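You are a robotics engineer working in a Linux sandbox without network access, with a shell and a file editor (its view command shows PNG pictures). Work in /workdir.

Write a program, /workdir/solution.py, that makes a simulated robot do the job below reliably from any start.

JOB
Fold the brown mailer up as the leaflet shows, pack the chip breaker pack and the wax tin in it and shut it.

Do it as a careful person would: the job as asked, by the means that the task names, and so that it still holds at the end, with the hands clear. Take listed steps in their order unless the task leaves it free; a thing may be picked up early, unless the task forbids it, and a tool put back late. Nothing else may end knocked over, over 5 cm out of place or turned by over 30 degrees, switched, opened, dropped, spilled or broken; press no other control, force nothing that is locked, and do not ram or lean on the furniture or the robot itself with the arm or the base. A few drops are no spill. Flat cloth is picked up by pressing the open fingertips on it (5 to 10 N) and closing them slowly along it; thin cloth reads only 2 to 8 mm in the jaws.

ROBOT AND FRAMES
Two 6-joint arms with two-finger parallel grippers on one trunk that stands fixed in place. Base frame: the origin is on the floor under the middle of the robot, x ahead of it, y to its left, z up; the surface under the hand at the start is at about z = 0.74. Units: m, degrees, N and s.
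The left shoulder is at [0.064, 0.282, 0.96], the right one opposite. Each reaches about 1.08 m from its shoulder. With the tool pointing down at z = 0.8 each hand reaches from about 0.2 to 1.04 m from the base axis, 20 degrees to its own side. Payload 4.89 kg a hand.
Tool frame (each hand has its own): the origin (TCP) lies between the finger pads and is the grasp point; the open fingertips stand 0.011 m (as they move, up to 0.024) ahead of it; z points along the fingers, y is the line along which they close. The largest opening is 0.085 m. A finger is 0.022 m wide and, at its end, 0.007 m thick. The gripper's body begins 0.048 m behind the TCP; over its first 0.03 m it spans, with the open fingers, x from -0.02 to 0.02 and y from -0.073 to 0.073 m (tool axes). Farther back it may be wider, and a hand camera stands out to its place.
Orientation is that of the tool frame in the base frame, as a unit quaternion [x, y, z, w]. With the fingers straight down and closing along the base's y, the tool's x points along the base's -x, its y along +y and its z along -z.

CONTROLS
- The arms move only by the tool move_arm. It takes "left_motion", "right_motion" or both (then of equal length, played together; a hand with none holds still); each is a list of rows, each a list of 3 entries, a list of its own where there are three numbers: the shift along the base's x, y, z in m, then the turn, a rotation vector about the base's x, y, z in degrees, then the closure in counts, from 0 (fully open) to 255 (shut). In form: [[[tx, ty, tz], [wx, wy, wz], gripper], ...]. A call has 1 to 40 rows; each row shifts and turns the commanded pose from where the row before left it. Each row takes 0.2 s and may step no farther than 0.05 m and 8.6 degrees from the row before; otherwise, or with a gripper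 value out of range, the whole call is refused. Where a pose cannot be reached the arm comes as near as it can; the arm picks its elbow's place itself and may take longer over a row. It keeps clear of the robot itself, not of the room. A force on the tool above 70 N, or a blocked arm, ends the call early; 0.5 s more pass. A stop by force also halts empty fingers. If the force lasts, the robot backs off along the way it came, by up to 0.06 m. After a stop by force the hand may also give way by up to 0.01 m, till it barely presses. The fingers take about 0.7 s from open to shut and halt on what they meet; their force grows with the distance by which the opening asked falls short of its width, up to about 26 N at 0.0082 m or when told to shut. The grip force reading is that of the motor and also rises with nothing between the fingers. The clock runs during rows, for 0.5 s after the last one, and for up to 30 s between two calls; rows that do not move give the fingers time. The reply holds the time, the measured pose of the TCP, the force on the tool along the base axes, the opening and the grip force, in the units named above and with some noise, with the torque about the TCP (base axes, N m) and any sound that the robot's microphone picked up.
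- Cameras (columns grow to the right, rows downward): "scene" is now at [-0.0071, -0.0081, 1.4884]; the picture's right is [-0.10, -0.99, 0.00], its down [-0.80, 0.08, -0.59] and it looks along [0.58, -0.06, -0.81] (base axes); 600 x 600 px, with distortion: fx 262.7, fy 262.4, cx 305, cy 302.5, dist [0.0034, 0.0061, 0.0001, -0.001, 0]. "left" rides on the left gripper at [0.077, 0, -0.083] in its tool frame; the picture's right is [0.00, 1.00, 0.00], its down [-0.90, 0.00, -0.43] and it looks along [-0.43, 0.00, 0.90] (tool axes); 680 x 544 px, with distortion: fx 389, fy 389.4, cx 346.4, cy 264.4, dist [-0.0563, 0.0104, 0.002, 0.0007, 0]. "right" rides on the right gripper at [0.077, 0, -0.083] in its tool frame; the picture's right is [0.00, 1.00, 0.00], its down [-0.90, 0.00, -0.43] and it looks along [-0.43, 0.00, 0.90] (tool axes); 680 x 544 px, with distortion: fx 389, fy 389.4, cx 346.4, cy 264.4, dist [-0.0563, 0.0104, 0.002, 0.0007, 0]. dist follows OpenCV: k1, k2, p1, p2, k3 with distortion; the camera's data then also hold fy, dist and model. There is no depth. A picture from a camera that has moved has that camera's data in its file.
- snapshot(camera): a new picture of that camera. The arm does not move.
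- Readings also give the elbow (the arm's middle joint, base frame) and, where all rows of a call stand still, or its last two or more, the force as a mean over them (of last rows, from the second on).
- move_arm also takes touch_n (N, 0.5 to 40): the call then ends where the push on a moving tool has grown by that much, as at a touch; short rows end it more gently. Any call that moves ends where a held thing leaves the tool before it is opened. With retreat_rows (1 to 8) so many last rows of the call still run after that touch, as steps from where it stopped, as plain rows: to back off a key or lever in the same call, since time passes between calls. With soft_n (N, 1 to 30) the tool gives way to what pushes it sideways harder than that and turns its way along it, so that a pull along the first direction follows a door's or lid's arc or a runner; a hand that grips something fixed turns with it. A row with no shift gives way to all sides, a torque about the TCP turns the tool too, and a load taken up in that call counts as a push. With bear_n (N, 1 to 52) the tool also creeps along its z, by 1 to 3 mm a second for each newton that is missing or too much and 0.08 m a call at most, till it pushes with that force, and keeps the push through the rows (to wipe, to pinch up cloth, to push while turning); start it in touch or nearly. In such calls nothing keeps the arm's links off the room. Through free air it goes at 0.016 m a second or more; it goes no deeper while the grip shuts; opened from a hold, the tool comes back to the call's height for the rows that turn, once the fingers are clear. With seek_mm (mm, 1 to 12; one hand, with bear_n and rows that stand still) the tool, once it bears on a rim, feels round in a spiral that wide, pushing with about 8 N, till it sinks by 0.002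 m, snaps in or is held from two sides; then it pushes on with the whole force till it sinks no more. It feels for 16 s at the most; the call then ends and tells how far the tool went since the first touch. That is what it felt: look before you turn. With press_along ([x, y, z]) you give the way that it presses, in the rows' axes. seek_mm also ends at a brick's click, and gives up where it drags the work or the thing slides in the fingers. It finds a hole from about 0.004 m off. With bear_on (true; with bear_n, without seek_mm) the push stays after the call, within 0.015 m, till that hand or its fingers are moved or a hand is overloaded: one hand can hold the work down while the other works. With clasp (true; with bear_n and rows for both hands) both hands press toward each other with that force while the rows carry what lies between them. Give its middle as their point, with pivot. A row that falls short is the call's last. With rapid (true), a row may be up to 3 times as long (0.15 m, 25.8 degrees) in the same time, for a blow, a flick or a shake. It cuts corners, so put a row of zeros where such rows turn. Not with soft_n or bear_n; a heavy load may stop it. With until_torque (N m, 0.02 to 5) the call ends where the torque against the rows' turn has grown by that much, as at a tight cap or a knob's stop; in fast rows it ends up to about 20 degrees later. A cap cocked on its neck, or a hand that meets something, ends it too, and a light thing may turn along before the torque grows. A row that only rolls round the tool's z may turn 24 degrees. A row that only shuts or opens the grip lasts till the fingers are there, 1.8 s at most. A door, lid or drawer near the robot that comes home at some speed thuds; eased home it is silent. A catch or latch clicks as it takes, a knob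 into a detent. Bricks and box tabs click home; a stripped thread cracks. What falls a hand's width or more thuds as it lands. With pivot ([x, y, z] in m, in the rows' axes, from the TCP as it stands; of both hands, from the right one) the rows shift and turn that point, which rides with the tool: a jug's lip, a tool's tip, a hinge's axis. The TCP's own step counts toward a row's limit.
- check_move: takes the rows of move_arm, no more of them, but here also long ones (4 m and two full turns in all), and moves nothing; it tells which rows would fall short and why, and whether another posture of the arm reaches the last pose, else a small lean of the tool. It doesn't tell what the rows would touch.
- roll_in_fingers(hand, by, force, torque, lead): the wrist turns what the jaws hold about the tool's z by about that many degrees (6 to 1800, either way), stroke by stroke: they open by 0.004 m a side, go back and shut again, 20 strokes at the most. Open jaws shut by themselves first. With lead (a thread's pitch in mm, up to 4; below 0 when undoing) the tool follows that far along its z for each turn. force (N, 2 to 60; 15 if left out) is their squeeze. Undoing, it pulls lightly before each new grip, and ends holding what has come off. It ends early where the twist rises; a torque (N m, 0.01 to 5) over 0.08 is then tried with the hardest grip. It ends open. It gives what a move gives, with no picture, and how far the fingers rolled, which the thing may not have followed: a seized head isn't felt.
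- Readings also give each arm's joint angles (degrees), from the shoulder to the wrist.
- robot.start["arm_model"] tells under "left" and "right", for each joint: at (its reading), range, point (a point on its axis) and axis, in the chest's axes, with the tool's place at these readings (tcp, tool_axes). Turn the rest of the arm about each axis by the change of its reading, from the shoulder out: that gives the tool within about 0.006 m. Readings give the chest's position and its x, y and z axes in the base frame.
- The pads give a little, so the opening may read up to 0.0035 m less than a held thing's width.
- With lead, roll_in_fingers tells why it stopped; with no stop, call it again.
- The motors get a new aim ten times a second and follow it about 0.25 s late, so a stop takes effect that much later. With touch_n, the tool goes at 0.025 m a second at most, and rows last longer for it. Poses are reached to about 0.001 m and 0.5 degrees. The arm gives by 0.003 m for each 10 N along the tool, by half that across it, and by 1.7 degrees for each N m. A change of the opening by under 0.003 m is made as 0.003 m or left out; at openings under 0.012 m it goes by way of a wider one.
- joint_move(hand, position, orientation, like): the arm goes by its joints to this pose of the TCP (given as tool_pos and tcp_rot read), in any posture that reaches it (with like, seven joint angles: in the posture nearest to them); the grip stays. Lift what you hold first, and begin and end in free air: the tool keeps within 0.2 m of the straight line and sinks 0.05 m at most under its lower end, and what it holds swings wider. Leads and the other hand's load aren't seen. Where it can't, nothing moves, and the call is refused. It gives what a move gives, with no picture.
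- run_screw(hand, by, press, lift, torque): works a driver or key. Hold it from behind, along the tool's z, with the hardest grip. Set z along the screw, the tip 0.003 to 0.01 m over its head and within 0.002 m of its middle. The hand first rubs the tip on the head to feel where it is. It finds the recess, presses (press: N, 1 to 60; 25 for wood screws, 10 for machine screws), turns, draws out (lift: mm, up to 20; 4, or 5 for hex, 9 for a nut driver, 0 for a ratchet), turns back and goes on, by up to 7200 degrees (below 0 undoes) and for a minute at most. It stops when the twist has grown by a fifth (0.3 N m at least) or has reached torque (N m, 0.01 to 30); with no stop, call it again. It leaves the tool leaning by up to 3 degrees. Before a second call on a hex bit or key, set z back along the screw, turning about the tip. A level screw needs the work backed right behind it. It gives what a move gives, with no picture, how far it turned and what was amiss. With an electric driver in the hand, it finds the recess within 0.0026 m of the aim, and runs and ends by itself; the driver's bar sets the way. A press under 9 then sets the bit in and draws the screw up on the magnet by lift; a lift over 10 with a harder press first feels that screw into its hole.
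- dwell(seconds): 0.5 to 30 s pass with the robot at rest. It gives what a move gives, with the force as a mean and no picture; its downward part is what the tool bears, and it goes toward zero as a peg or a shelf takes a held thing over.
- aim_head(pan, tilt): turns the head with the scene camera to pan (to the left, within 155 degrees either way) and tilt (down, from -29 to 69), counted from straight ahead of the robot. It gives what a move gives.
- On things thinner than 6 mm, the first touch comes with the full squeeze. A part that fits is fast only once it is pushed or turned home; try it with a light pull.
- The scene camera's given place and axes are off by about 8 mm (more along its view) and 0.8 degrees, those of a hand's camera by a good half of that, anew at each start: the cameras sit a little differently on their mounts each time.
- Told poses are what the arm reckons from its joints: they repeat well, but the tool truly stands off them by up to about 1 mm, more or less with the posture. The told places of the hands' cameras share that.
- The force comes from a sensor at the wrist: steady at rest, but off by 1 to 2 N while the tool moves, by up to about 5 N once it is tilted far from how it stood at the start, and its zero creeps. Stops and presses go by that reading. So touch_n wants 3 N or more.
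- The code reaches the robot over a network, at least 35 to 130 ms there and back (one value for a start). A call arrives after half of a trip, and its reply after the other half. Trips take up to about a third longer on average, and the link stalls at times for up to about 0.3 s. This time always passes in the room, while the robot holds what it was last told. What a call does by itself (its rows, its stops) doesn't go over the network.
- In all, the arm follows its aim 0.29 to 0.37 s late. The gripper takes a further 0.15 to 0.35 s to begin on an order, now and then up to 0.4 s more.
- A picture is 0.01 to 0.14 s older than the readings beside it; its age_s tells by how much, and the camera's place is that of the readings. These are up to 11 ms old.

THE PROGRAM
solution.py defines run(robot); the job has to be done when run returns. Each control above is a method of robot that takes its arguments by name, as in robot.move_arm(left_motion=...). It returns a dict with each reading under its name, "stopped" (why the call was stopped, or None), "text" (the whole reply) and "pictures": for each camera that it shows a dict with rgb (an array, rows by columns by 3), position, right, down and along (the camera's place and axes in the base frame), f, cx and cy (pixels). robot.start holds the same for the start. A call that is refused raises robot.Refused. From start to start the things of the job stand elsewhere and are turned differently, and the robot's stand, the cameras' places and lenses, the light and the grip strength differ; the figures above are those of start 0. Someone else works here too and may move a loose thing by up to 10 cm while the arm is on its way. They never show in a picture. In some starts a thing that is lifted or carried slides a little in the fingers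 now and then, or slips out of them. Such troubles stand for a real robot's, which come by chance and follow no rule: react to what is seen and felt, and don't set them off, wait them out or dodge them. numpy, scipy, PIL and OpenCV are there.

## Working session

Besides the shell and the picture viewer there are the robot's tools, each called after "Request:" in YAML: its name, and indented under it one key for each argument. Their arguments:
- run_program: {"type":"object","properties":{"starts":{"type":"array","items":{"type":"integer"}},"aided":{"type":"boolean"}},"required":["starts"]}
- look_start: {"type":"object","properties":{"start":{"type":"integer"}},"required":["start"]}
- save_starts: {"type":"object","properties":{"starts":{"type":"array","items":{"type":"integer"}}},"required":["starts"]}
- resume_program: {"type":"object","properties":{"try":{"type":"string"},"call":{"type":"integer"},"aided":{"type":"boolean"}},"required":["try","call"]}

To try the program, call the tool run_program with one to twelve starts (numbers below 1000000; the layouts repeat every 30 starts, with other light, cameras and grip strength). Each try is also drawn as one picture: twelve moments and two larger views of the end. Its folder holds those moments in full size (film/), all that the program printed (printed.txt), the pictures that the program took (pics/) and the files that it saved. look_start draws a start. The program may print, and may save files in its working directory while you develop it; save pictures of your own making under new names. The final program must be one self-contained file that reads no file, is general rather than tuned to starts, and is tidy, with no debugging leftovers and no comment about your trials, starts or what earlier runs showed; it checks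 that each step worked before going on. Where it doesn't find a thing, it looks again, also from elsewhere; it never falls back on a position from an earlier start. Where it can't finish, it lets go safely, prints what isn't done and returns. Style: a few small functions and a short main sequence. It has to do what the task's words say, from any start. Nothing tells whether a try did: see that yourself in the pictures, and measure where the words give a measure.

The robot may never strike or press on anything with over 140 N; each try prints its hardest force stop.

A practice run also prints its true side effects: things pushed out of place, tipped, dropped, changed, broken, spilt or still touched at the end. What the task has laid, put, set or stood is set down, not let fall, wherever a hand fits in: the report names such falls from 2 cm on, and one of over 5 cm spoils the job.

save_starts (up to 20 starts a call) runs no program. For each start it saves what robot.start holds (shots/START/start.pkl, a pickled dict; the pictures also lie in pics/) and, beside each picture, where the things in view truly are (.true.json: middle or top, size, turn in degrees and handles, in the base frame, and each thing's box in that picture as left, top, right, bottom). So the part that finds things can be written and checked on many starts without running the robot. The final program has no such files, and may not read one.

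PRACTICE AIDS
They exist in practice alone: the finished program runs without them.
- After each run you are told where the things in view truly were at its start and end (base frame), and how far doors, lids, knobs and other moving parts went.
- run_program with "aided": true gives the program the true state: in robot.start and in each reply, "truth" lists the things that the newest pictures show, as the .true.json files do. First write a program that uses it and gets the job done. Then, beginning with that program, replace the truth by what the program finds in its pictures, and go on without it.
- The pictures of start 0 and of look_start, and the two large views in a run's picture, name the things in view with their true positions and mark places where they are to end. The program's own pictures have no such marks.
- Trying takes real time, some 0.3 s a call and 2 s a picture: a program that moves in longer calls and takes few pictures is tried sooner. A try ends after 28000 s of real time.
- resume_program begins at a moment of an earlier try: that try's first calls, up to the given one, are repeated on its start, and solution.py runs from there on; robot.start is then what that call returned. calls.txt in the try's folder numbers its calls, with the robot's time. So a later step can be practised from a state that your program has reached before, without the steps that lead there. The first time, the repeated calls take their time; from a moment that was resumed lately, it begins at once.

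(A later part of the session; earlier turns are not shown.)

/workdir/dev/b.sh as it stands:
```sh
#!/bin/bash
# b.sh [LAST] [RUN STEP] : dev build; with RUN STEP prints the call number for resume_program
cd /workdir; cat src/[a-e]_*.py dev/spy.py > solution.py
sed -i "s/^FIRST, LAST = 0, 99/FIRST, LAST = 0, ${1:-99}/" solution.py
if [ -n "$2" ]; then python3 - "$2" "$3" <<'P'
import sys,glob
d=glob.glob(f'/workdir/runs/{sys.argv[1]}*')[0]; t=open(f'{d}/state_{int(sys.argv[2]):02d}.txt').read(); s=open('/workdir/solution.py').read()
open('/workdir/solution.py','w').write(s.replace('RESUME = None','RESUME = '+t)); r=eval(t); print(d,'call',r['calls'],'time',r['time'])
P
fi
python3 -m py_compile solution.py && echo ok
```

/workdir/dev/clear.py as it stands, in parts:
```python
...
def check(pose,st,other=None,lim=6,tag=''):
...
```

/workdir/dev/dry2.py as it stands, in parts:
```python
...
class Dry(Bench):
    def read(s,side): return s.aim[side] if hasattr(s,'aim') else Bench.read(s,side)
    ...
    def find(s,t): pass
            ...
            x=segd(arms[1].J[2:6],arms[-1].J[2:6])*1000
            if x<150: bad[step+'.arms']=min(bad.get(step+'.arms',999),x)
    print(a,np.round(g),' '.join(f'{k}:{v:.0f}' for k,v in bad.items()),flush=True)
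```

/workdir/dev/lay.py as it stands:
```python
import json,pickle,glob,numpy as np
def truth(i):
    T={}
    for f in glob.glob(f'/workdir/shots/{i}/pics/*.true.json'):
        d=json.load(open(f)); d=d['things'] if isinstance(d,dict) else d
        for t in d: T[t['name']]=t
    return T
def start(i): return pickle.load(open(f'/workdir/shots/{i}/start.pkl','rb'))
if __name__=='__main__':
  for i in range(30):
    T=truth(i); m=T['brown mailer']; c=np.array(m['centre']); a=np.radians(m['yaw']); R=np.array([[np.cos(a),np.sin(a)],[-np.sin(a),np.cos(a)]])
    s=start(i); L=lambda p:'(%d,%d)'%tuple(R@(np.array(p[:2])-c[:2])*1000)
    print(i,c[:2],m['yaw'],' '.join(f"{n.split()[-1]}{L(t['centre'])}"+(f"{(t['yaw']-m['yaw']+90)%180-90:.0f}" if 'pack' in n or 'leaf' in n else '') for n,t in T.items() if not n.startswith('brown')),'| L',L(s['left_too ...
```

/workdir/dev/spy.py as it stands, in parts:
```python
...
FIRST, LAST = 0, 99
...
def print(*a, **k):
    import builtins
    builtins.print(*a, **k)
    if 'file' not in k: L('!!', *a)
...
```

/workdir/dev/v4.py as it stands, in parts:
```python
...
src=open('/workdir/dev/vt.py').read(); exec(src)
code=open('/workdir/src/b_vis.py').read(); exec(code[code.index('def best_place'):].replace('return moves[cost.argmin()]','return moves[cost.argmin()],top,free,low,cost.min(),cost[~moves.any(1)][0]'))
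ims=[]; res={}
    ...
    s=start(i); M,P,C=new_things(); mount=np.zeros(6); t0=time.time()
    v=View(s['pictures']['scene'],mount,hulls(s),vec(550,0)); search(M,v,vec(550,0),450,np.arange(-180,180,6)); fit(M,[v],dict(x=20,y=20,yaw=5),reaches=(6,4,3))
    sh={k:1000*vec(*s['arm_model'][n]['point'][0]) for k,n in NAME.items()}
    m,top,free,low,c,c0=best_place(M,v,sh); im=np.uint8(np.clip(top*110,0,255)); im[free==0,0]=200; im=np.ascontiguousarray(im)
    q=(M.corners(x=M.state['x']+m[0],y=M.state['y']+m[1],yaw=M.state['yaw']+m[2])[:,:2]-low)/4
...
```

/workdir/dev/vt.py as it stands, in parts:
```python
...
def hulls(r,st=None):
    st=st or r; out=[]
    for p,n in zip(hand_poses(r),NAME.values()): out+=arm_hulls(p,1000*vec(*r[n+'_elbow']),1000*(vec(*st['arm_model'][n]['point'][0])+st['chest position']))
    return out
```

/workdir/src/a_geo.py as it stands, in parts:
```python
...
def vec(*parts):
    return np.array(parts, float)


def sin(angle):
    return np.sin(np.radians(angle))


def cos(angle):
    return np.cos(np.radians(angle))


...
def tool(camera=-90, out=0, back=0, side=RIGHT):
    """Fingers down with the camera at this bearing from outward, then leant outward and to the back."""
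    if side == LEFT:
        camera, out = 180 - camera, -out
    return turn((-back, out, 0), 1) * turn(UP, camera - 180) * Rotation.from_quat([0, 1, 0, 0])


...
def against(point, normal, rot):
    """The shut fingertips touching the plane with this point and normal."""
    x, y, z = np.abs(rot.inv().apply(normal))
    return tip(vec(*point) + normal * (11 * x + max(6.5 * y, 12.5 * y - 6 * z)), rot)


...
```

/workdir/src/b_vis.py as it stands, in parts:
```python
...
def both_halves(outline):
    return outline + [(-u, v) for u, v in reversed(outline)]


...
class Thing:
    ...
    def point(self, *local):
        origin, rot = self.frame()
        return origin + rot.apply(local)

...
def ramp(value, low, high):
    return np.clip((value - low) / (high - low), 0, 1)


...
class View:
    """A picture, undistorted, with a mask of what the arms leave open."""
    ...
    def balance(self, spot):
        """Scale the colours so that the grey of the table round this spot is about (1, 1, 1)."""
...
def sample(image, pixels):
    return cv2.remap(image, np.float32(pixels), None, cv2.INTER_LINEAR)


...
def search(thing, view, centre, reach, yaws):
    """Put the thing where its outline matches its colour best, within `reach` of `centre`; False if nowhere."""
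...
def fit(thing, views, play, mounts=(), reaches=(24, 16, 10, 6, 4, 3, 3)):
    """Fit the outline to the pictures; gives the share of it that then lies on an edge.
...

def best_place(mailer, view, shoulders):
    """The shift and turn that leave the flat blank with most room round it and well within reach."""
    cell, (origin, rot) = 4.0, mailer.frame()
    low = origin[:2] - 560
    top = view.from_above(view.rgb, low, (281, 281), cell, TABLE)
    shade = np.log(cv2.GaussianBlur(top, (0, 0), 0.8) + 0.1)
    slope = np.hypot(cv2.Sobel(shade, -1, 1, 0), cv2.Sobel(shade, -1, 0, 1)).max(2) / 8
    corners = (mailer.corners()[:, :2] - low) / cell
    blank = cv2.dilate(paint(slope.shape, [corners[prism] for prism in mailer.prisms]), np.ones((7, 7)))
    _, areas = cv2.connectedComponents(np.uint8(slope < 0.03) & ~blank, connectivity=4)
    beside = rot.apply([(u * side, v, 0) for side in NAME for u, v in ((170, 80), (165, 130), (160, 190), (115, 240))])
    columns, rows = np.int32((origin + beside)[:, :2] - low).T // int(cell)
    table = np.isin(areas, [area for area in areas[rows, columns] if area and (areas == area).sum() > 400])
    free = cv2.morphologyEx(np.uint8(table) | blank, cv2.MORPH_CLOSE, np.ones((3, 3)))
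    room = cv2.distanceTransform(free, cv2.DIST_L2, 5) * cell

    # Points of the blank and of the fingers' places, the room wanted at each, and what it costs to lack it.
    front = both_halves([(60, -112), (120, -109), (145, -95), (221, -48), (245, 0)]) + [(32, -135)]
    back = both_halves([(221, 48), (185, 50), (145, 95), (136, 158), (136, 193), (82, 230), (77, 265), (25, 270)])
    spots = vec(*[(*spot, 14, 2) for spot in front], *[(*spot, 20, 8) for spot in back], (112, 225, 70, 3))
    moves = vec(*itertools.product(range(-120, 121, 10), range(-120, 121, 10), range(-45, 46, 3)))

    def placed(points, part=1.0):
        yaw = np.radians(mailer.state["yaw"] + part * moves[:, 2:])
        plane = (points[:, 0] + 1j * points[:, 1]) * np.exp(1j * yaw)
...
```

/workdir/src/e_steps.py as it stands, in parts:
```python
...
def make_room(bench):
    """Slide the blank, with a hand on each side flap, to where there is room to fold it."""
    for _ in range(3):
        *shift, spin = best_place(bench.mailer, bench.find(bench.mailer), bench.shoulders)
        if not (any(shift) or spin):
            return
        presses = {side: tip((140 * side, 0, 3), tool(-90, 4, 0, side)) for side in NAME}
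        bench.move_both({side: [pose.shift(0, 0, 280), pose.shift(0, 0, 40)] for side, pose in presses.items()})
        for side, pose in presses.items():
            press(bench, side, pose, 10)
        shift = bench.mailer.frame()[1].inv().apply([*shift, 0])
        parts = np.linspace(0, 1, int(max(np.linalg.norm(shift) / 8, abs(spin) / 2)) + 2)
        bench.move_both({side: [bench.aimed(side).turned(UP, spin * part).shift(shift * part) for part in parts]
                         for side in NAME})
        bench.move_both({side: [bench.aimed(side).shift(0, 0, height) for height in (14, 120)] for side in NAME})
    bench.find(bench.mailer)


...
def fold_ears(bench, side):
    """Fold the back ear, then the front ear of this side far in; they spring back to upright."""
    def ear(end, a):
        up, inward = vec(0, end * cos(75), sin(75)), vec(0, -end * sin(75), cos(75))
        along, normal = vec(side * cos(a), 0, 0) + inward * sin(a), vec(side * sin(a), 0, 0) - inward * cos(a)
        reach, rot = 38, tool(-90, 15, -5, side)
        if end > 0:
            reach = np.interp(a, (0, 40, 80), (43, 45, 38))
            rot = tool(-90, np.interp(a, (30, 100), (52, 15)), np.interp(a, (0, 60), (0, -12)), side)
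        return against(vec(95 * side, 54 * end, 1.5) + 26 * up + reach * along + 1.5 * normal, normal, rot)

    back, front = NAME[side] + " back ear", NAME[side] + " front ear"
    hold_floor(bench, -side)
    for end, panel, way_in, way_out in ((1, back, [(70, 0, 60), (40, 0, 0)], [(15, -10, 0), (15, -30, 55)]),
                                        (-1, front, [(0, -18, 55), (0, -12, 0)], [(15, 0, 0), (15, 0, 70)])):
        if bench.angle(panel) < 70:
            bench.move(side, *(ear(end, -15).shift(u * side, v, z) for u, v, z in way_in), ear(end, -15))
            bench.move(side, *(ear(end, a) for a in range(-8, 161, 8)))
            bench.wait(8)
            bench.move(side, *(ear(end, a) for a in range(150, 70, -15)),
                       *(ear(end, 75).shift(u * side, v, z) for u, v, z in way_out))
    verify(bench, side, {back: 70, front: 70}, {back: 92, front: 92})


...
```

```bash
cd /workdir; python3 - <<'E'
s=open('src/e_steps.py').read()
s=s.replace("[(70, 0, 60), (40, 0, 0)]","[(30, 0, 60), (25, 0, 0)]")
open('src/e_steps.py','w').write(s)
s=open('src/b_vis.py').read()
i=s.index("    # Points of the blank and of the fingers' places")
s=s[:i]+'''    # Points round the blank and where the fingers work: the room wanted at each, and what it costs to lack it.
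    front = both_halves([(60, -112), (120, -109), (145, -95), (221, -48), (240, 0)]) + [(32, -135)]
    back = both_halves([(221, 48), (185, 50), (145, 65), (145, 95), (115, 125), (136, 158), (136, 193), (105, 205),
                        (82, 235), (77, 265), (25, 270)])
    spots = vec(*[(*spot, 12, 2) for spot in front], *[(*spot, 18, 8) for spot in back], (112, 225, 60, 3))
    moves = vec(*itertools.product(range(-120, 121, 10), range(-120, 121, 10), range(-45, 46, 3)))

    def placed(points, part=1.0):
        yaw = np.radians(mailer.state["yaw"] + part * moves[:, 2:])
        plane = (points[:, 0] + 1j * points[:, 1]) * np.exp(1j * yaw)
        return np.dstack([plane.real, plane.imag]) + (origin[:2] + part * moves[:, :2])[:, None]

    def cramped(points, part):
        return (1 - ramp(sample(room, (placed(points, part) - low) / cell) / points[:, 2], 0, 1)) ** 2 @ points[:, 3]

    swept = spots[len(front):-1] * (1, 1, 0.4, 1)
    cost = cramped(spots, 1) + sum(cramped(swept, part) for part in (0.25, 0.5, 0.75))
    for side, shoulder in shoulders.items():
        wrist = placed(vec((300 * side, 40), (380 * side, 40)))
        cost += (np.maximum(0, 350 - np.linalg.norm(wrist - shoulder[:2], axis=2).min(1)) / 45) ** 2
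    cost += (np.maximum(0, origin[0] + moves[:, 0] - 560) / 80) ** 2
    cost += (((mailer.state["yaw"] + moves[:, 2] + 270) % 360 - 180) / 25) ** 2
    cost += ((moves / (150, 150, 90)) ** 2).sum(1) + effort * moves.any(1)
    return moves[cost.argmin()]
'''
s=s.replace('''def best_place(mailer, view, shoulders):
    """The shift and turn that leave the flat blank with most room round it and well within reach."""''','''def best_place(mailer, view, shoulders, effort):
    """The shift and turn that leave the flat blank with room round it and well within reach.

    They are nought unless they gain more than `effort`.
    """''')
open('src/b_vis.py','w').write(s)
s=open('dev/v4.py').read()
s=s.replace("v=View(s['pictures']['scene'],mount,hulls(s),vec(550,0)); search(M,v,vec(550,0),450,np.arange(-180,180,6)); fit(","v=View(s['pictures']['scene'],mount,hulls(s)).balance(vec(560,0)); search(M,v,vec(600,0),500,np.arange(-180,180,6)); v.balance(M.point(0,110,0)); fit(").replace("best_place(M,v,sh)","best_place(M,v,sh,1)")
open('dev/v4.py','w').write(s)
E
python3 dev/v4.py
```

```text
0 [-10. -10.   0.] [ 541.  -18. -103.] 2.7>2.1 | 1 [ 10. -40.   9.] [412. -59. -79.] 2.1>1.8
2 [ 20.   0. -24.] [415. -14. -89.] 8.1>1.1 | 3 [0. 0. 0.] [ 436.  -90. -101.] 0.2>0.2
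4 [0. 0. 0.] [ 357.   10. -108.] 11.8>11.8 | 5 [ 40.  50. -21.] [355. 117. -89.] 20.1>1.3
6 [0. 0. 0.] [466.  53. -73.] 0.9>0.9 | 7 [-10. -50.  12.] [361. -67. -88.] 2.0>1.9
8 [ 10. -10.   9.] [493.  14. -87.] 2.0>1.0 | 9 [0. 0. 0.] [ 559.   63. -118.] 2.5>2.5
10 [ 20.  10. -15.] [572. -29. -89.] 2.5>1.1 | 11 [ 30. -10.  33.] [355. -71. -90.] 36.3>1.2
12 [ 10. -10.   9.] [375.  66. -90.] 2.7>1.0 | 13 [ 10.  30. -15.] [406. 120. -93.] 3.3>1.2
14 [  0.  40. -27.] [402. -97. -86.] 3.9>1.2 | 15 [-20.   0.  -3.] [380.  -5. -91.] 1.3>1.0
16 [0. 0. 0.] [367.  21. -93.] 0.6>0.6 | 17 [50. 30. 18.] [367.  25. -91.] 20.3>1.4
18 [ 10.  20. -39.] [354. 108. -92.] 39.3>1.3 | 19 [0. 0. 0.] [459. -37. -75.] 1.1>1.1
20 [10.  0. 12.] [353. -16. -90.] 9.5>1.4 | 21 [0. 0. 0.] [471.  57. -78.] 0.6>0.6
22 [10.  0. 12.] [449. -73. -89.] 2.7>1.0 | 23 [ 30. -20. -12.] [399.  40. -90.] 4.9>1.1
24 [ 10.  10. -30.] [410. 205. -87.] 14.3>1.1 | 25 [10.  0. 12.] [383. -30. -93.] 5.5>1.0
26 [0. 0. 0.] [463.  83. -86.] 0.4>0.4 | 27 [  0. -20.   3.] [ 597.   42. -105.] 4.9>1.8
28 [  0. -10.   3.] [658.  -1. -95.] 5.1>4.5 | 29 [ 20.  10. -12.] [457. -28. -89.] 2.6>1.0
```

View /workdir/v/a.png

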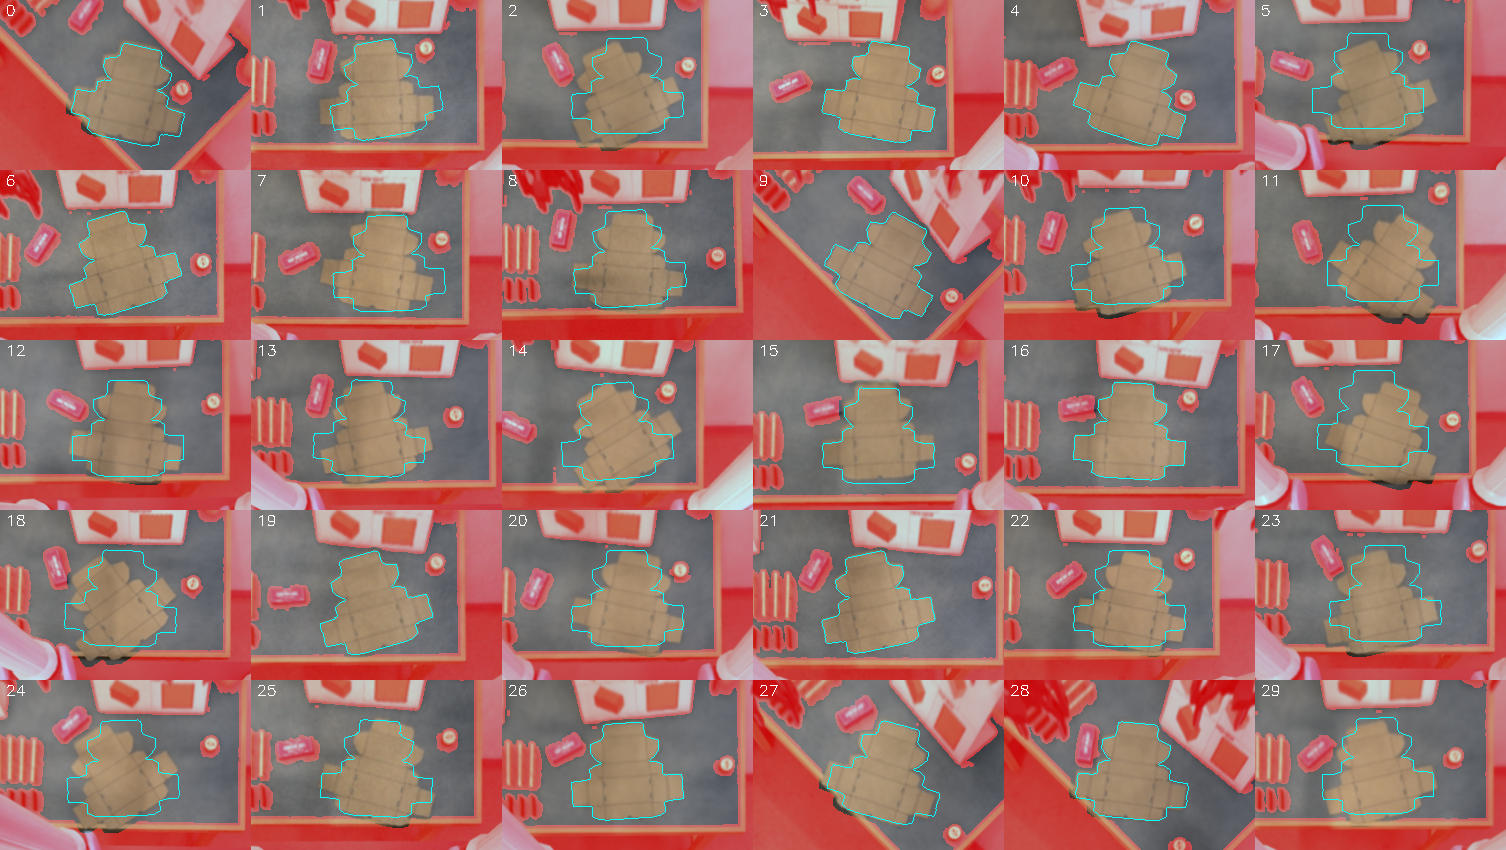

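```bash
cd /workdir; python3 - <<'E'
s=open('src/e_steps.py').read()
s=s.replace('''    for _ in range(3):
        *shift, spin = best_place(bench.mailer, bench.find(bench.mailer), bench.shoulders)''','''    for effort in (1, 3, 6):
        *shift, spin = best_place(bench.mailer, bench.find(bench.mailer), bench.shoulders, effort)''')
open('src/e_steps.py','w').write(s)
s=open('src/c_mot.py').read()
open('src/c_mot.py','w').write(s)
E
sed -i 's/if x<150/if x<138/' dev/dry2.py; (python3 dev/dry2.py $(seq 0 14) > /tmp/d1.txt &  python3 dev/dry2.py $(seq 15 29) > /tmp/d2.txt; wait); cat /tmp/d1.txt /tmp/d2.txt | grep ":" | cut -c1-330; dev/b.sh
```

```text
0 [ 541.  -18. -103.] pack_break+9l.far:-18
3 [ 436.  -90. -101.] fold_earsR+16r.j2:4 fold_earsR+17r.j2:6
4 [ 357.   10. -108.] fold_earsR+16r.j2:2 fold_earsR+17r.j2:-1 fold_earsR+19r.j2:3 rsideR+21r.j2:-8 rsideR+24r.j2:-0 rsideR+25r.j2:3 lock_sideR+21r.j2:-10 lock_sideR+22r.j2:-8
5 [355. 117. -89.] set_back+9l.j2:5 fold_earsL+17l.j2:-4 fold_earsL+19l.j2:2 fold_earsL+16l.j2:-6
7 [361. -67. -88.] fold_earsR+16r.j2:-0 fold_earsR+17r.j2:2
9 [ 559.   63. -118.] pack_break+9l.far:-8 pack_break+9l.j2:3
11 [355. -71. -90.] fold_earsR+17r.j2:-0 fold_earsR+19r.j2:3 fold_earsR+16r.j2:-2
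12 [375.  66. -90.] fold_earsL+16l.j2:1 fold_earsL+17l.j2:3
13 [406. 120. -93.] fold_earsL+16l.j2:2 fold_earsL+17l.j2:4
14 [402. -97. -86.] fold_earsR+16r.j2:3 fold_earsR+17r.j2:6
16 [367.  21. -93.] fold_earsL+16l.j2:5
17 [367.  25. -91.] fold_earsL+16l.j2:4 fold_earsL+17l.j2:6
18 [354. 108. -92.] fold_earsL+17l.j2:-3 fold_earsL+19l.j2:4 fold_earsL+16l.j2:-5
20 [353. -16. -90.] fold_earsR+16r.j2:4 fold_earsR+17r.j2:5
24 [410. 205. -87.] fold_earsL+16l.j2:-3 fold_earsL+17l.j2:-0
25 [383. -30. -93.] fold_earsR+16r.j2:5
ok
```

```bash
cd /workdir; cat dev/clear.py
```

```text
"offline clearance: gripper point cloud vs panels, box frame, mm"
import numpy as np, cv2
from scipy.spatial import cKDTree
from scipy.spatial.transform import Rotation as Rot
A=np.array
def tipz(w): return 24-57.2+np.sqrt(57.5**2-(w/2-5.7)**2)
def box(x,y,z,d=3):
    g=np.stack(np.meshgrid(*[np.linspace(a,b,max(2,int(abs(b-a)/d)+1)) for a,b in (x,y,z)],indexing='ij'),-1)
    m=np.zeros(g.shape[:3],bool); m[[0,-1]]=m[:,[0,-1]]=m[:,:,[0,-1]]=True
    return g[m]
def link(a,b,r,hx):
    a,b=A(a,float),A(b,float); P=[]
    for t in np.linspace(0,1,int(np.linalg.norm(b-a)/3)+2):
        for an in np.arange(0,6.28,0.52):
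            for x in np.linspace(-hx,hx,9): P.append((x,*(a+t*(b-a)+r*A([np.cos(an),np.sin(an)]))))
    return A(P)
def cyl(r,z0,z1): return A([(q*np.cos(a),q*np.sin(a),z) for z in np.arange(z0,z1,-4) for a in np.arange(0,6.28,0.1) for q in ([r] if z!=z0 else np.arange(10,r+1,4))])
_c={}
def gripper(w):
    w=round(w/2)*2
    if w in _c: return _c[w]
    t=tipz(w); h=w/2; G={}
    drv=(np.interp(w,[0,60,85],[56,64,66]),np.interp(w,[0,60,85],[-63,-79,-87]))
    for s,n in ((1,'+'),(-1,'-')):
        m=A([1,s,1])
        G['pad'+n]=box((-11,11),(h,h+6.5),(t-37.5,t),2)*m
        G['back'+n]=box((-11,11),(h+6.5,h+12.5),(t-42,t-6),2)*m
        G['knuckle'+n]=np.vstack([link((h+8,t-44),(h+23,t-51),6.5,15),link((h+23,t-51),drv,6.5,15)])*m
        G['link'+n]=link((13.2,-77.5),(h+7.5,t-44),6,19.5)*m
    G['palm']=np.vstack([box((-15,15),(-25,25),(-75,-48)),box((-15,15),(-41,41),(-100,-70))])
    G['body']=cyl(38,-100,-200); G['wrist']=cyl(48,-200,-300)
    G['cam']=np.vstack([box((65,100),(-18,18),(-115,-83)),box((38,70),(-8,8),(-125,-105))]); G['box2']=box((-55,-30),(-18,18),(-122,-85))
    _c[w]=G; return G
def mir(p): return [(-u,v) for u,v in p]
def sym(p): return p+mir(p)[::-1]
ear=[(95,56),(142,56),(145,59),(145,95),(120,109),(95,110.5)]
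PAN={'base':(None,None,None,sym([(98.3,-54),(98.3,54)])),
 'front':('base',(0,-54),(-1,0),sym([(95,-54),(95,-112.5)])),'back':('base',(0,54),(1,0),sym([(95,54),(95,113)])),
 'lid':('back',(0,113),(1,0),sym([(87,113),(87,217.6)])),'tuck':('lid',(0,217.6),(1,0),sym([(82,217.6),(82,255),(77,265),(67,270)]))}
for s,n in ((1,'R'),(-1,'L')):
    f=(lambda p:p) if s>0 else mir
    PAN['fe'+n]=('front',(95*s,0),(0,-s),f([(u,-v) for u,v in ear])); PAN['be'+n]=('back',(95*s,0),(0,-s),f(ear))
    PAN['wing'+n]=('lid',(87*s,0),(0,-s),f([(87,115),(100,118),(112,126),(125,141),(136.5,158),(136.5,193),(87,211)]))
    PAN['out'+n]=('base',(98.3*s,0),(0,-s),f([(98.3,-54),(157.4,-55),(157.4,55),(98.3,54)]))
    PAN['top'+n]=('out'+n,(157.4*s,0),(0,-s),f([(157.4,-51),(164.1,-51),(164.1,51),(157.4,51)]))
    PAN['in'+n]=('top'+n,(164.1*s,0),(0,-s),f([(164.1,-51),(220.5,-48),(220.5,48),(164.1,51)]))
PTS={}
for n,(_,_,_,poly) in PAN.items():
    p=A(poly,np.float32); q=[(u,v) for u in np.arange(p[:,0].min(),p[:,0].max(),2.5) for v in np.arange(p[:,1].min(),p[:,1].max(),2.5) if cv2.pointPolygonTest(p,(float(u),float(v)),False)>=0]
    for a,b in zip(p,np.roll(p,-1,0)): q+=[tuple(a+(b-a)*t) for t in np.linspace(0,1,int(np.linalg.norm(b-a)/2)+2)]
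    PTS[n]=np.c_[A(q),np.full(len(q),1.5)]
def place(n,P,st):
    while PAN[n][0]:
        par,o,ax,_=PAN[n]; o=A([*o,1.5])
        P=Rot.from_rotvec(A([*ax,0.])*st.get(n,0),degrees=True).apply(P-o)+o; n=par
    return P
def cloud(pose):
    p,R,w=pose; return {k:R.apply(v)+p for k,v in gripper(w).items()}
def check(pose,st,other=None,lim=6,tag=''):
    G=cloud(pose); out={}
    T={n:cKDTree(place(n,PTS[n],st)) for n in PAN}
    if other is not None:
        T['HAND']=cKDTree(np.vstack(list(cloud(other).values())))
    for k,P in G.items():
        for n,t in T.items():
            L=lim if n!='HAND' else 25
            d=t.query(P,distance_upper_bound=L+1.5)[0].min()-(1.5 if n!='HAND' else 0)
            if d<L: out[f'{k}/{n}']=d
        if P[:,2].min()<20 and k[:3] not in('pad','bac'): out[k+'/table']=P[:,2].min()
    print(tag,' '.join(f'{k}:{d:.0f}' for k,d in out.items()))
def draw(frames,fn,sc=1.3):
    rows=[]
    for poses,st in frames:
        ims=[]
        for (i,j,x0,y0) in ((0,2,260,290),(1,2,240,290),(0,1,260,170)):
            im=np.full((int(300*sc),int(520*sc),3),255,np.uint8)
            def put(P,c):
                x=((P[:,i]+x0)*sc).astype(int); y=((y0-P[:,j])*sc).astype(int); m=(x>=0)&(y>=0)&(x<im.shape[1])&(y<im.shape[0]); im[y[m],x[m]]=c
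            for ps,c in zip(poses,((200,60,0),(0,140,0))): put(np.vstack(list(cloud(ps).values())),c)
            for n in PAN: put(place(n,PTS[n],st),(0,80,220))
            ims.append(im)
        rows.append(np.hstack(ims))
    cv2.imwrite(fn,np.vstack(rows))
```

```bash
cd /workdir; cat > dev/c1.py <<'E'
import sys; sys.path[:0]=['/workdir/dev']
exec(open('/workdir/src/a_geo.py').read())
import clear
def ear(a,rot,reach,side=1,end=1):
    up, inward = vec(0, end * cos(75), sin(75)), vec(0, -end * sin(75), cos(75))
    along, normal = vec(side * cos(a), 0, 0) + inward * sin(a), vec(side * sin(a), 0, 0) - inward * cos(a)
    return against(vec(95 * side, 54 * end, 1.5) + 26 * up + reach * along + 1.5 * normal, normal, rot)
I=np.interp
for name,f in (('old',lambda a:tool(-90,I(a,(30,100),(52,15)),I(a,(0,60),(0,-12)))),
   ('new',lambda a:tool(I(a,(20,100),(-15,-90)),I(a,(40,110),(33,15)),I(a,(0,60),(0,-12)))),
   ('new2',lambda a:tool(I(a,(20,100),(0,-90)),I(a,(40,110),(30,15)),I(a,(0,60),(0,-14))))):
  print(name)
  for a in (-15,0,15,30,45,60,75,90,120,160):
    p=ear(a,f(a),I(a,(0,40,80),(43,45,38))); w=p.point-p.rot.apply([0,0,250])
    clear.check(p,dict(front=78,back=77,beR=max(a,0)),lim=12,tag=f' {a} wrist {w[:2].round()}')
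E
python3 dev/c1.py | sed -E 's/ (pad|back)[+-]\/beR:-?[0-9]+//g'
```

```text
old
 -15 wrist [349.  83.]
 0 wrist [354.  74.]
 15 wrist [357.  53.]
 30 wrist [357.  28.]
 45 wrist [327.   3.]
 60 wrist [289. -20.]
 75 wrist [247. -27.]
 90 wrist [201. -32.]
 120 wrist [158. -34.]
 160 wrist [134. -19.] pad-/back:12
new
 -15 wrist [282.  84.] box2/wingR:8
 0 wrist [287.  74.]
 15 wrist [290.  50.]
 30 wrist [290.  25.]
 45 wrist [280.  -0.]
 60 wrist [255. -22.]
 75 wrist [228. -28.]
 90 wrist [201. -32.]
 120 wrist [158. -34.]
 160 wrist [134. -19.] pad-/back:12
new2
 -15 wrist [270.  83.] box2/wingR:5
 0 wrist [275.  74.] box2/wingR:10
 15 wrist [278.  49.]
 30 wrist [279.  22.]
 45 wrist [270.  -6.]
 60 wrist [247. -31.]
 75 wrist [222. -37.]
 90 wrist [197. -41.]
 120 wrist [158. -43.]
 160 wrist [134. -28.] pad-/back:11
```

```bash
cd /workdir; python3 - <<'E'
s=open('src/e_steps.py').read()
s=s.replace("rot = tool(-90, np.interp(a, (30, 100), (52, 15)), np.interp(a, (0, 60), (0, -12)), side)","rot = tool(np.interp(a, (20, 100), (-15, -90)), np.interp(a, (35, 110), (36, 15)),\n                       np.interp(a, (0, 60), (0, -12)), side)")
open('src/e_steps.py','w').write(s)
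E
dev/b.sh
```

```text
ok
```

Request:
run_program:
  starts: [0,1,11]
  aided: true

```text
start 0: the program ran to its end; ended at 682 s after 303 calls; force stops 0; side effects: none; picture: runs/042_start0/film.png
truly, at the start (base frame, m): brown mailer middle [0.551, -0.008, 0.741], turned -103.0 degrees; chip breaker pack middle [0.938, 0.156, 0.748], turned -34.0 degrees; brown mailer inside top [0.555, -0.009, 0.743], turned -103.0 degrees; wax tin middle [0.621, -0.23, 0.748], turned 21.0 degrees; mailer leaflet middle [0.892, -0.22, 0.873], turned -134.0 degrees; brown mailer right lid wing middle [0.688, -0.152, 0.741], turned to 0.0 degrees (shut 90.0, open 0.0); brown mailer right back ear middle [0.604, -0.143, 0.741], turned to 0.0 degrees (shut 90.0, open 0.0); brown mailer right inner wall middle [0.507, -0.196, 0.741], turned to 0.0 degrees (shut 90.0, open 0.0); brown mailer left inner wall middle [0.595, 0.18, 0.741], turned to 0.0 degrees (shut 90.0, open 0.0); brown mailer right wall top middle [0.515, -0.165, 0.741], turned to 0.0 degrees (shut 90.0, open 0.0); brown mailer right outer wall middle [0.522, -0.133, 0.741], turned to -0.0 degrees (shut 90.0, open 0.0); ball of twine middle [0.704, -0.506, 0.775], turned -135.0 degrees; brown mailer left wall top middle [0.588, 0.148, 0.741], turned to 0.0 degrees (shut 90.0, open 0.0); brown mailer lid middle [0.712, -0.046, 0.741], turned to -0.0 degrees (shut 90.0, open 0.0); brown mailer tuck flap middle [0.788, -0.064, 0.741], turned to -0.0 degrees (shut 90.0, open 0.0); brown mailer left outer wall middle [0.58, 0.116, 0.741], turned to -0.0 degrees (shut 90.0, open 0.0)
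truly, at the end (base frame, m): brown mailer middle [0.556, -0.024, 0.741], turned -102.0 degrees; chip breaker pack middle [0.938, 0.156, 0.748], turned -34.0 degrees; brown mailer inside top [0.56, -0.025, 0.743], turned -102.0 degrees; wax tin middle [0.621, -0.23, 0.748], turned 21.0 degrees; brown mailer right lid wing middle [0.589, -0.142, 0.853], turned to -0.8 degrees (shut 90.0, open 0.0); brown mailer left lid wing middle [0.633, 0.071, 0.853], turned to 0.1 degrees (shut 90.0, open 0.0); brown mailer tuck flap middle [0.613, -0.036, 0.931], turned to 1.0 degrees (shut 90.0, open 0.0); brown mailer left wall top middle [0.575, 0.069, 0.801], turned to 87.4 degrees (shut 90.0, open 0.0); brown mailer right wall top middle [0.536, -0.117, 0.8], turned to 91.7 degrees (shut 90.0, open 0.0); brown mailer lid middle [0.611, -0.035, 0.853], turned to -1.3 degrees (shut 90.0, open 0.0); brown mailer left outer wall middle [0.576, 0.073, 0.771], turned to 89.5 degrees (shut 90.0, open 0.0); brown mailer left front ear middle [0.546, 0.075, 0.77], turned to 89.5 degrees (shut 90.0, open 0.0); brown mailer left inner wall middle [0.575, 0.066, 0.772], turned to 91.9 degrees (shut 90.0, open 0.0); brown mailer right outer wall middle [0.536, -0.12, 0.771], turned to 89.5 degrees (shut 90.0, open 0.0); brown mailer left back ear middle [0.605, 0.063, 0.77], turned to 89.5 degrees (shut 90.0, open 0.0); brown mailer front wall middle [0.503, -0.013, 0.771], turned to 89.9 degrees (shut 90.0, open 0.0)
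truly, parts that move: brown mailer right lid wing turns from 90 (shut) to 0 (open) degrees: 0 at the start, -1 to 4.2 on the way, -0.8 at the end; brown mailer right back ear turns from 90 (shut) to 0 (open) degrees: 0 at the start, -1.2 to 153.6 on the way, 91.1 at the end; brown mailer right inner wall turns from 90 (shut) to 0 (open) degrees: 0 at the start, 0 to 116.8 on the way, 87.6 at the end; brown mailer left inner wall turns from 90 (shut) to 0 (open) degrees: 0 at the start, 0 to 114.7 on the way, 91.9 at the end; brown mailer right wall top turns from 90 (shut) to 0 (open) degrees: 0 at the start, 0 to 97.7 on the way, 91.7 at the end; brown mailer right outer wall turns from 90 (shut) to 0 (open) degrees: -0 at the start, -0.1 to 90.5 on the way, 89.5 at the end; brown mailer left wall top turns from 90 (shut) to 0 (open) degrees: 0 at the start, 0 to 97.4 on the way, 87.4 at the end; brown mailer lid turns from 90 (shut) to 0 (open) degrees: -0 at the start, -3.4 to 10.1 on the way, -1.3 at the end
pack_breakers: the chip breaker pack is not where it should be
pack_breakers: the chip breaker pack is not where it should be
pack_breakers: the chip breaker pack is not where it should be
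pack_breakers: the chip breaker pack is not where it should be
Stopped: pack_breakers keeps failing. Not done: pack_breakers, pack_tin, fold_wing, fold_wing, bend_tuck, shut_lid

start 1: the program ran to its end; ended at 611 s after 249 calls; force stops 0; side effects: none; picture: runs/042_start1/film.png
truly, at the start (base frame, m): brown mailer middle [0.402, -0.019, 0.741], turned -88.0 degrees; chip breaker pack middle [0.592, 0.2, 0.748], turned -13.0 degrees; brown mailer inside top [0.406, -0.019, 0.743], turned -88.0 degrees; wax tin middle [0.635, -0.208, 0.748], turned 15.0 degrees; brown mailer left lid wing middle [0.564, 0.096, 0.741], turned to 0.0 degrees (shut 90.0, open 0.0); brown mailer left back ear middle [0.48, 0.103, 0.741], turned to 0.0 degrees (shut 90.0, open 0.0); brown mailer left wall top middle [0.396, 0.142, 0.741], turned to 0.0 degrees (shut 90.0, open 0.0); brown mailer left inner wall middle [0.395, 0.174, 0.741], turned to 0.0 degrees (shut 90.0, open 0.0); brown mailer left outer wall middle [0.397, 0.109, 0.741], turned to -0.0 degrees (shut 90.0, open 0.0); brown mailer lid middle [0.567, -0.013, 0.741], turned to -0.0 degrees (shut 90.0, open 0.0); brown mailer back wall middle [0.486, -0.016, 0.741], turned to -0.0 degrees (shut 90.0, open 0.0); mailer leaflet middle [0.806, -0.058, 0.873], turned -89.0 degrees; brown mailer tuck flap middle [0.645, -0.01, 0.741], turned to -0.0 degrees (shut 90.0, open 0.0); brown mailer right lid wing middle [0.572, -0.121, 0.741], turned to 0.0 degrees (shut 90.0, open 0.0); ball of twine middle [0.855, -0.36, 0.775], turned -90.0 degrees; brown mailer left front ear middle [0.315, 0.097, 0.741], turned to -0.0 degrees (shut 90.0, open 0.0)
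truly, at the end (base frame, m): brown mailer middle [0.429, -0.008, 0.741], turned -91.0 degrees; chip breaker pack middle [0.592, 0.2, 0.748], turned -13.0 degrees; brown mailer inside top [0.433, -0.008, 0.743], turned -91.0 degrees; wax tin middle [0.635, -0.208, 0.748], turned 15.0 degrees; brown mailer left lid wing middle [0.509, 0.1, 0.851], turned to 0.1 degrees (shut 90.0, open 0.0); brown mailer right lid wing middle [0.507, -0.117, 0.851], turned to -1.1 degrees (shut 90.0, open 0.0); brown mailer tuck flap middle [0.526, -0.009, 0.926], turned to 1.0 degrees (shut 90.0, open 0.0); brown mailer left wall top middle [0.431, 0.118, 0.797], turned to 33.6 degrees (shut 90.0, open 0.0); brown mailer left inner wall middle [0.43, 0.089, 0.803], turned to 78.3 degrees (shut 90.0, open 0.0); brown mailer left outer wall middle [0.43, 0.105, 0.768], turned to 61.6 degrees (shut 90.0, open 0.0); brown mailer lid middle [0.508, -0.009, 0.85], turned to -0.8 degrees (shut 90.0, open 0.0); brown mailer right back ear middle [0.465, -0.106, 0.774], turned to 82.1 degrees (shut 90.0, open 0.0); brown mailer left back ear middle [0.467, 0.087, 0.774], turned to 90.1 degrees (shut 90.0, open 0.0); brown mailer right front ear middle [0.391, -0.107, 0.774], turned to 79.3 degrees (shut 90.0, open 0.0); brown mailer left front ear middle [0.394, 0.088, 0.774], turned to 89.6 degrees (shut 90.0, open 0.0); brown mailer right inner wall middle [0.427, -0.201, 0.743], turned to -0.1 degrees (shut 90.0, open 0.0)
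truly, parts that move: brown mailer left lid wing turns from 90 (shut) to 0 (open) degrees: 0 at the start, 0 to 0.2 on the way, 0.1 at the end; brown mailer left back ear turns from 90 (shut) to 0 (open) degrees: 0 at the start, -1 to 152.8 on the way, 90.1 at the end; brown mailer left wall top turns from 90 (shut) to 0 (open) degrees: 0 at the start, -6.4 to 60.3 on the way, 33.6 at the end; brown mailer left inner wall turns from 90 (shut) to 0 (open) degrees: 0 at the start, 0 to 135.7 on the way, 78.3 at the end; brown mailer left outer wall turns from 90 (shut) to 0 (open) degrees: -0 at the start, -0.2 to 106.8 on the way, 61.6 at the end; brown mailer lid turns from 90 (shut) to 0 (open) degrees: -0 at the start, -5.8 to 9.8 on the way, -0.8 at the end; brown mailer back wall turns from 90 (shut) to 0 (open) degrees: -0 at the start, -0 to 135.1 on the way, 88.6 at the end; brown mailer tuck flap turns from 90 (shut) to 0 (open) degrees: -0 at the start, -0 to 2 on the way, 1 at the end
lock_side: the left outer wall stands at only 59 degrees
lock_side: the left outer wall stands at only 61 degrees
lock_side: the left outer wall stands at only 61 degrees
lock_side: the left outer wall stands at only 62 degrees
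Stopped: lock_side keeps failing. Not done: lock_side, raise_side, lock_side, pack_breakers, pack_tin, fold_wing, fold_wing, bend_tuck, shut_lid

start 11: the program ran to its end; ended at 361 s after 159 calls; force stops 0; side effects: none; picture: runs/042_start11/film.png
truly, at the start (base frame, m): brown mailer middle [0.325, -0.061, 0.741], turned -123.0 degrees; chip breaker pack middle [0.48, 0.229, 0.748], turned -161.0 degrees; brown mailer inside top [0.328, -0.063, 0.743], turned -123.0 degrees; wax tin middle [0.662, -0.294, 0.748], turned 105.0 degrees; ball of twine middle [0.805, -0.31, 0.775], turned -90.0 degrees; brown mailer tuck flap middle [0.529, -0.194, 0.741], turned to -0.0 degrees (shut 90.0, open 0.0); mailer leaflet middle [0.77, 0.025, 0.873], turned -88.0 degrees; brown mailer lid middle [0.463, -0.151, 0.741], turned to -0.0 degrees (shut 90.0, open 0.0); brown mailer right lid wing middle [0.404, -0.242, 0.741], turned to 0.0 degrees (shut 90.0, open 0.0); brown mailer left lid wing middle [0.523, -0.061, 0.741], turned to 0.0 degrees (shut 90.0, open 0.0); brown mailer left inner wall middle [0.431, 0.101, 0.741], turned to 0.0 degrees (shut 90.0, open 0.0); brown mailer left wall top middle [0.413, 0.074, 0.741], turned to 0.0 degrees (shut 90.0, open 0.0); brown mailer left back ear middle [0.459, -0.006, 0.741], turned to 0.0 degrees (shut 90.0, open 0.0); brown mailer left outer wall middle [0.395, 0.046, 0.741], turned to -0.0 degrees (shut 90.0, open 0.0); brown mailer back wall middle [0.395, -0.106, 0.741], turned to -0.0 degrees (shut 90.0, open 0.0); brown mailer right back ear middle [0.329, -0.205, 0.741], turned to 0.0 degrees (shut 90.0, open 0.0)
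truly, at the end (base frame, m): brown mailer middle [0.366, -0.079, 0.741], turned -92.0 degrees; chip breaker pack middle [0.48, 0.229, 0.748], turned -161.0 degrees; brown mailer inside top [0.37, -0.079, 0.743], turned -92.0 degrees; wax tin middle [0.662, -0.294, 0.748], turned 105.0 degrees; short lattice strip middle [0.453, 0.457, 0.75], turned -2.0 degrees; short lattice strip middle [0.457, 0.503, 0.75], turned -1.0 degrees; brown mailer right lid wing middle [0.474, -0.191, 0.838], turned to -1.1 degrees (shut 90.0, open 0.0); short lattice strip middle [0.461, 0.549, 0.75], turned 0.0 degrees; short lattice strip middle [0.465, 0.595, 0.75], turned 1.0 degrees; brown mailer tuck flap middle [0.516, -0.083, 0.905], turned to 1.3 degrees (shut 90.0, open 0.0); walnut brace middle [0.298, 0.457, 0.75], turned 3.0 degrees; ball of twine middle [0.805, -0.31, 0.775], turned -90.0 degrees; walnut brace middle [0.295, 0.503, 0.75], turned 1.0 degrees; walnut brace middle [0.298, 0.549, 0.75], turned 0.0 degrees; brown mailer lid middle [0.476, -0.082, 0.838], turned to 0.1 degrees (shut 90.0, open 0.0); walnut brace middle [0.295, 0.595, 0.75], turned -2.0 degrees
truly, parts that move: brown mailer tuck flap turns from 90 (shut) to 0 (open) degrees: -0 at the start, -0 to 2.1 on the way, 1.3 at the end; brown mailer lid turns from 90 (shut) to 0 (open) degrees: -0 at the start, -0 to 10.2 on the way, 0.1 at the end; brown mailer right lid wing turns from 90 (shut) to 0 (open) degrees: 0 at the start, -1.1 to 4.1 on the way, -1.1 at the end; brown mailer left lid wing turns from 90 (shut) to 0 (open) degrees: 0 at the start, 0 to 0.2 on the way, 0.2 at the end; brown mailer left inner wall turns from 90 (shut) to 0 (open) degrees: 0 at the start, 0 to 0 on the way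, -0 at the end; brown mailer left wall top turns from 90 (shut) to 0 (open) degrees: 0 at the start, 0 to 0.8 on the way, 0.7 at the end; brown mailer left back ear turns from 90 (shut) to 0 (open) degrees: 0 at the start, -1.2 to 0.1 on the way, -1.1 at the end; brown mailer left outer wall turns from 90 (shut) to 0 (open) degrees: -0 at the start, -0.1 to 1.1 on the way, 0 at the end
fold_ears: the mailer does not look as it should
fold_ears: the mailer does not look as it should
fold_ears: the mailer does not look as it should
fold_ears: the mailer does not look as it should
Stopped: fold_ears keeps failing. Not done: fold_ears, fold_ears, raise_side, lock_side, raise_side, lock_side, pack_breakers, pack_tin, fold_wing, fold_wing, bend_tuck, shut_lid
```

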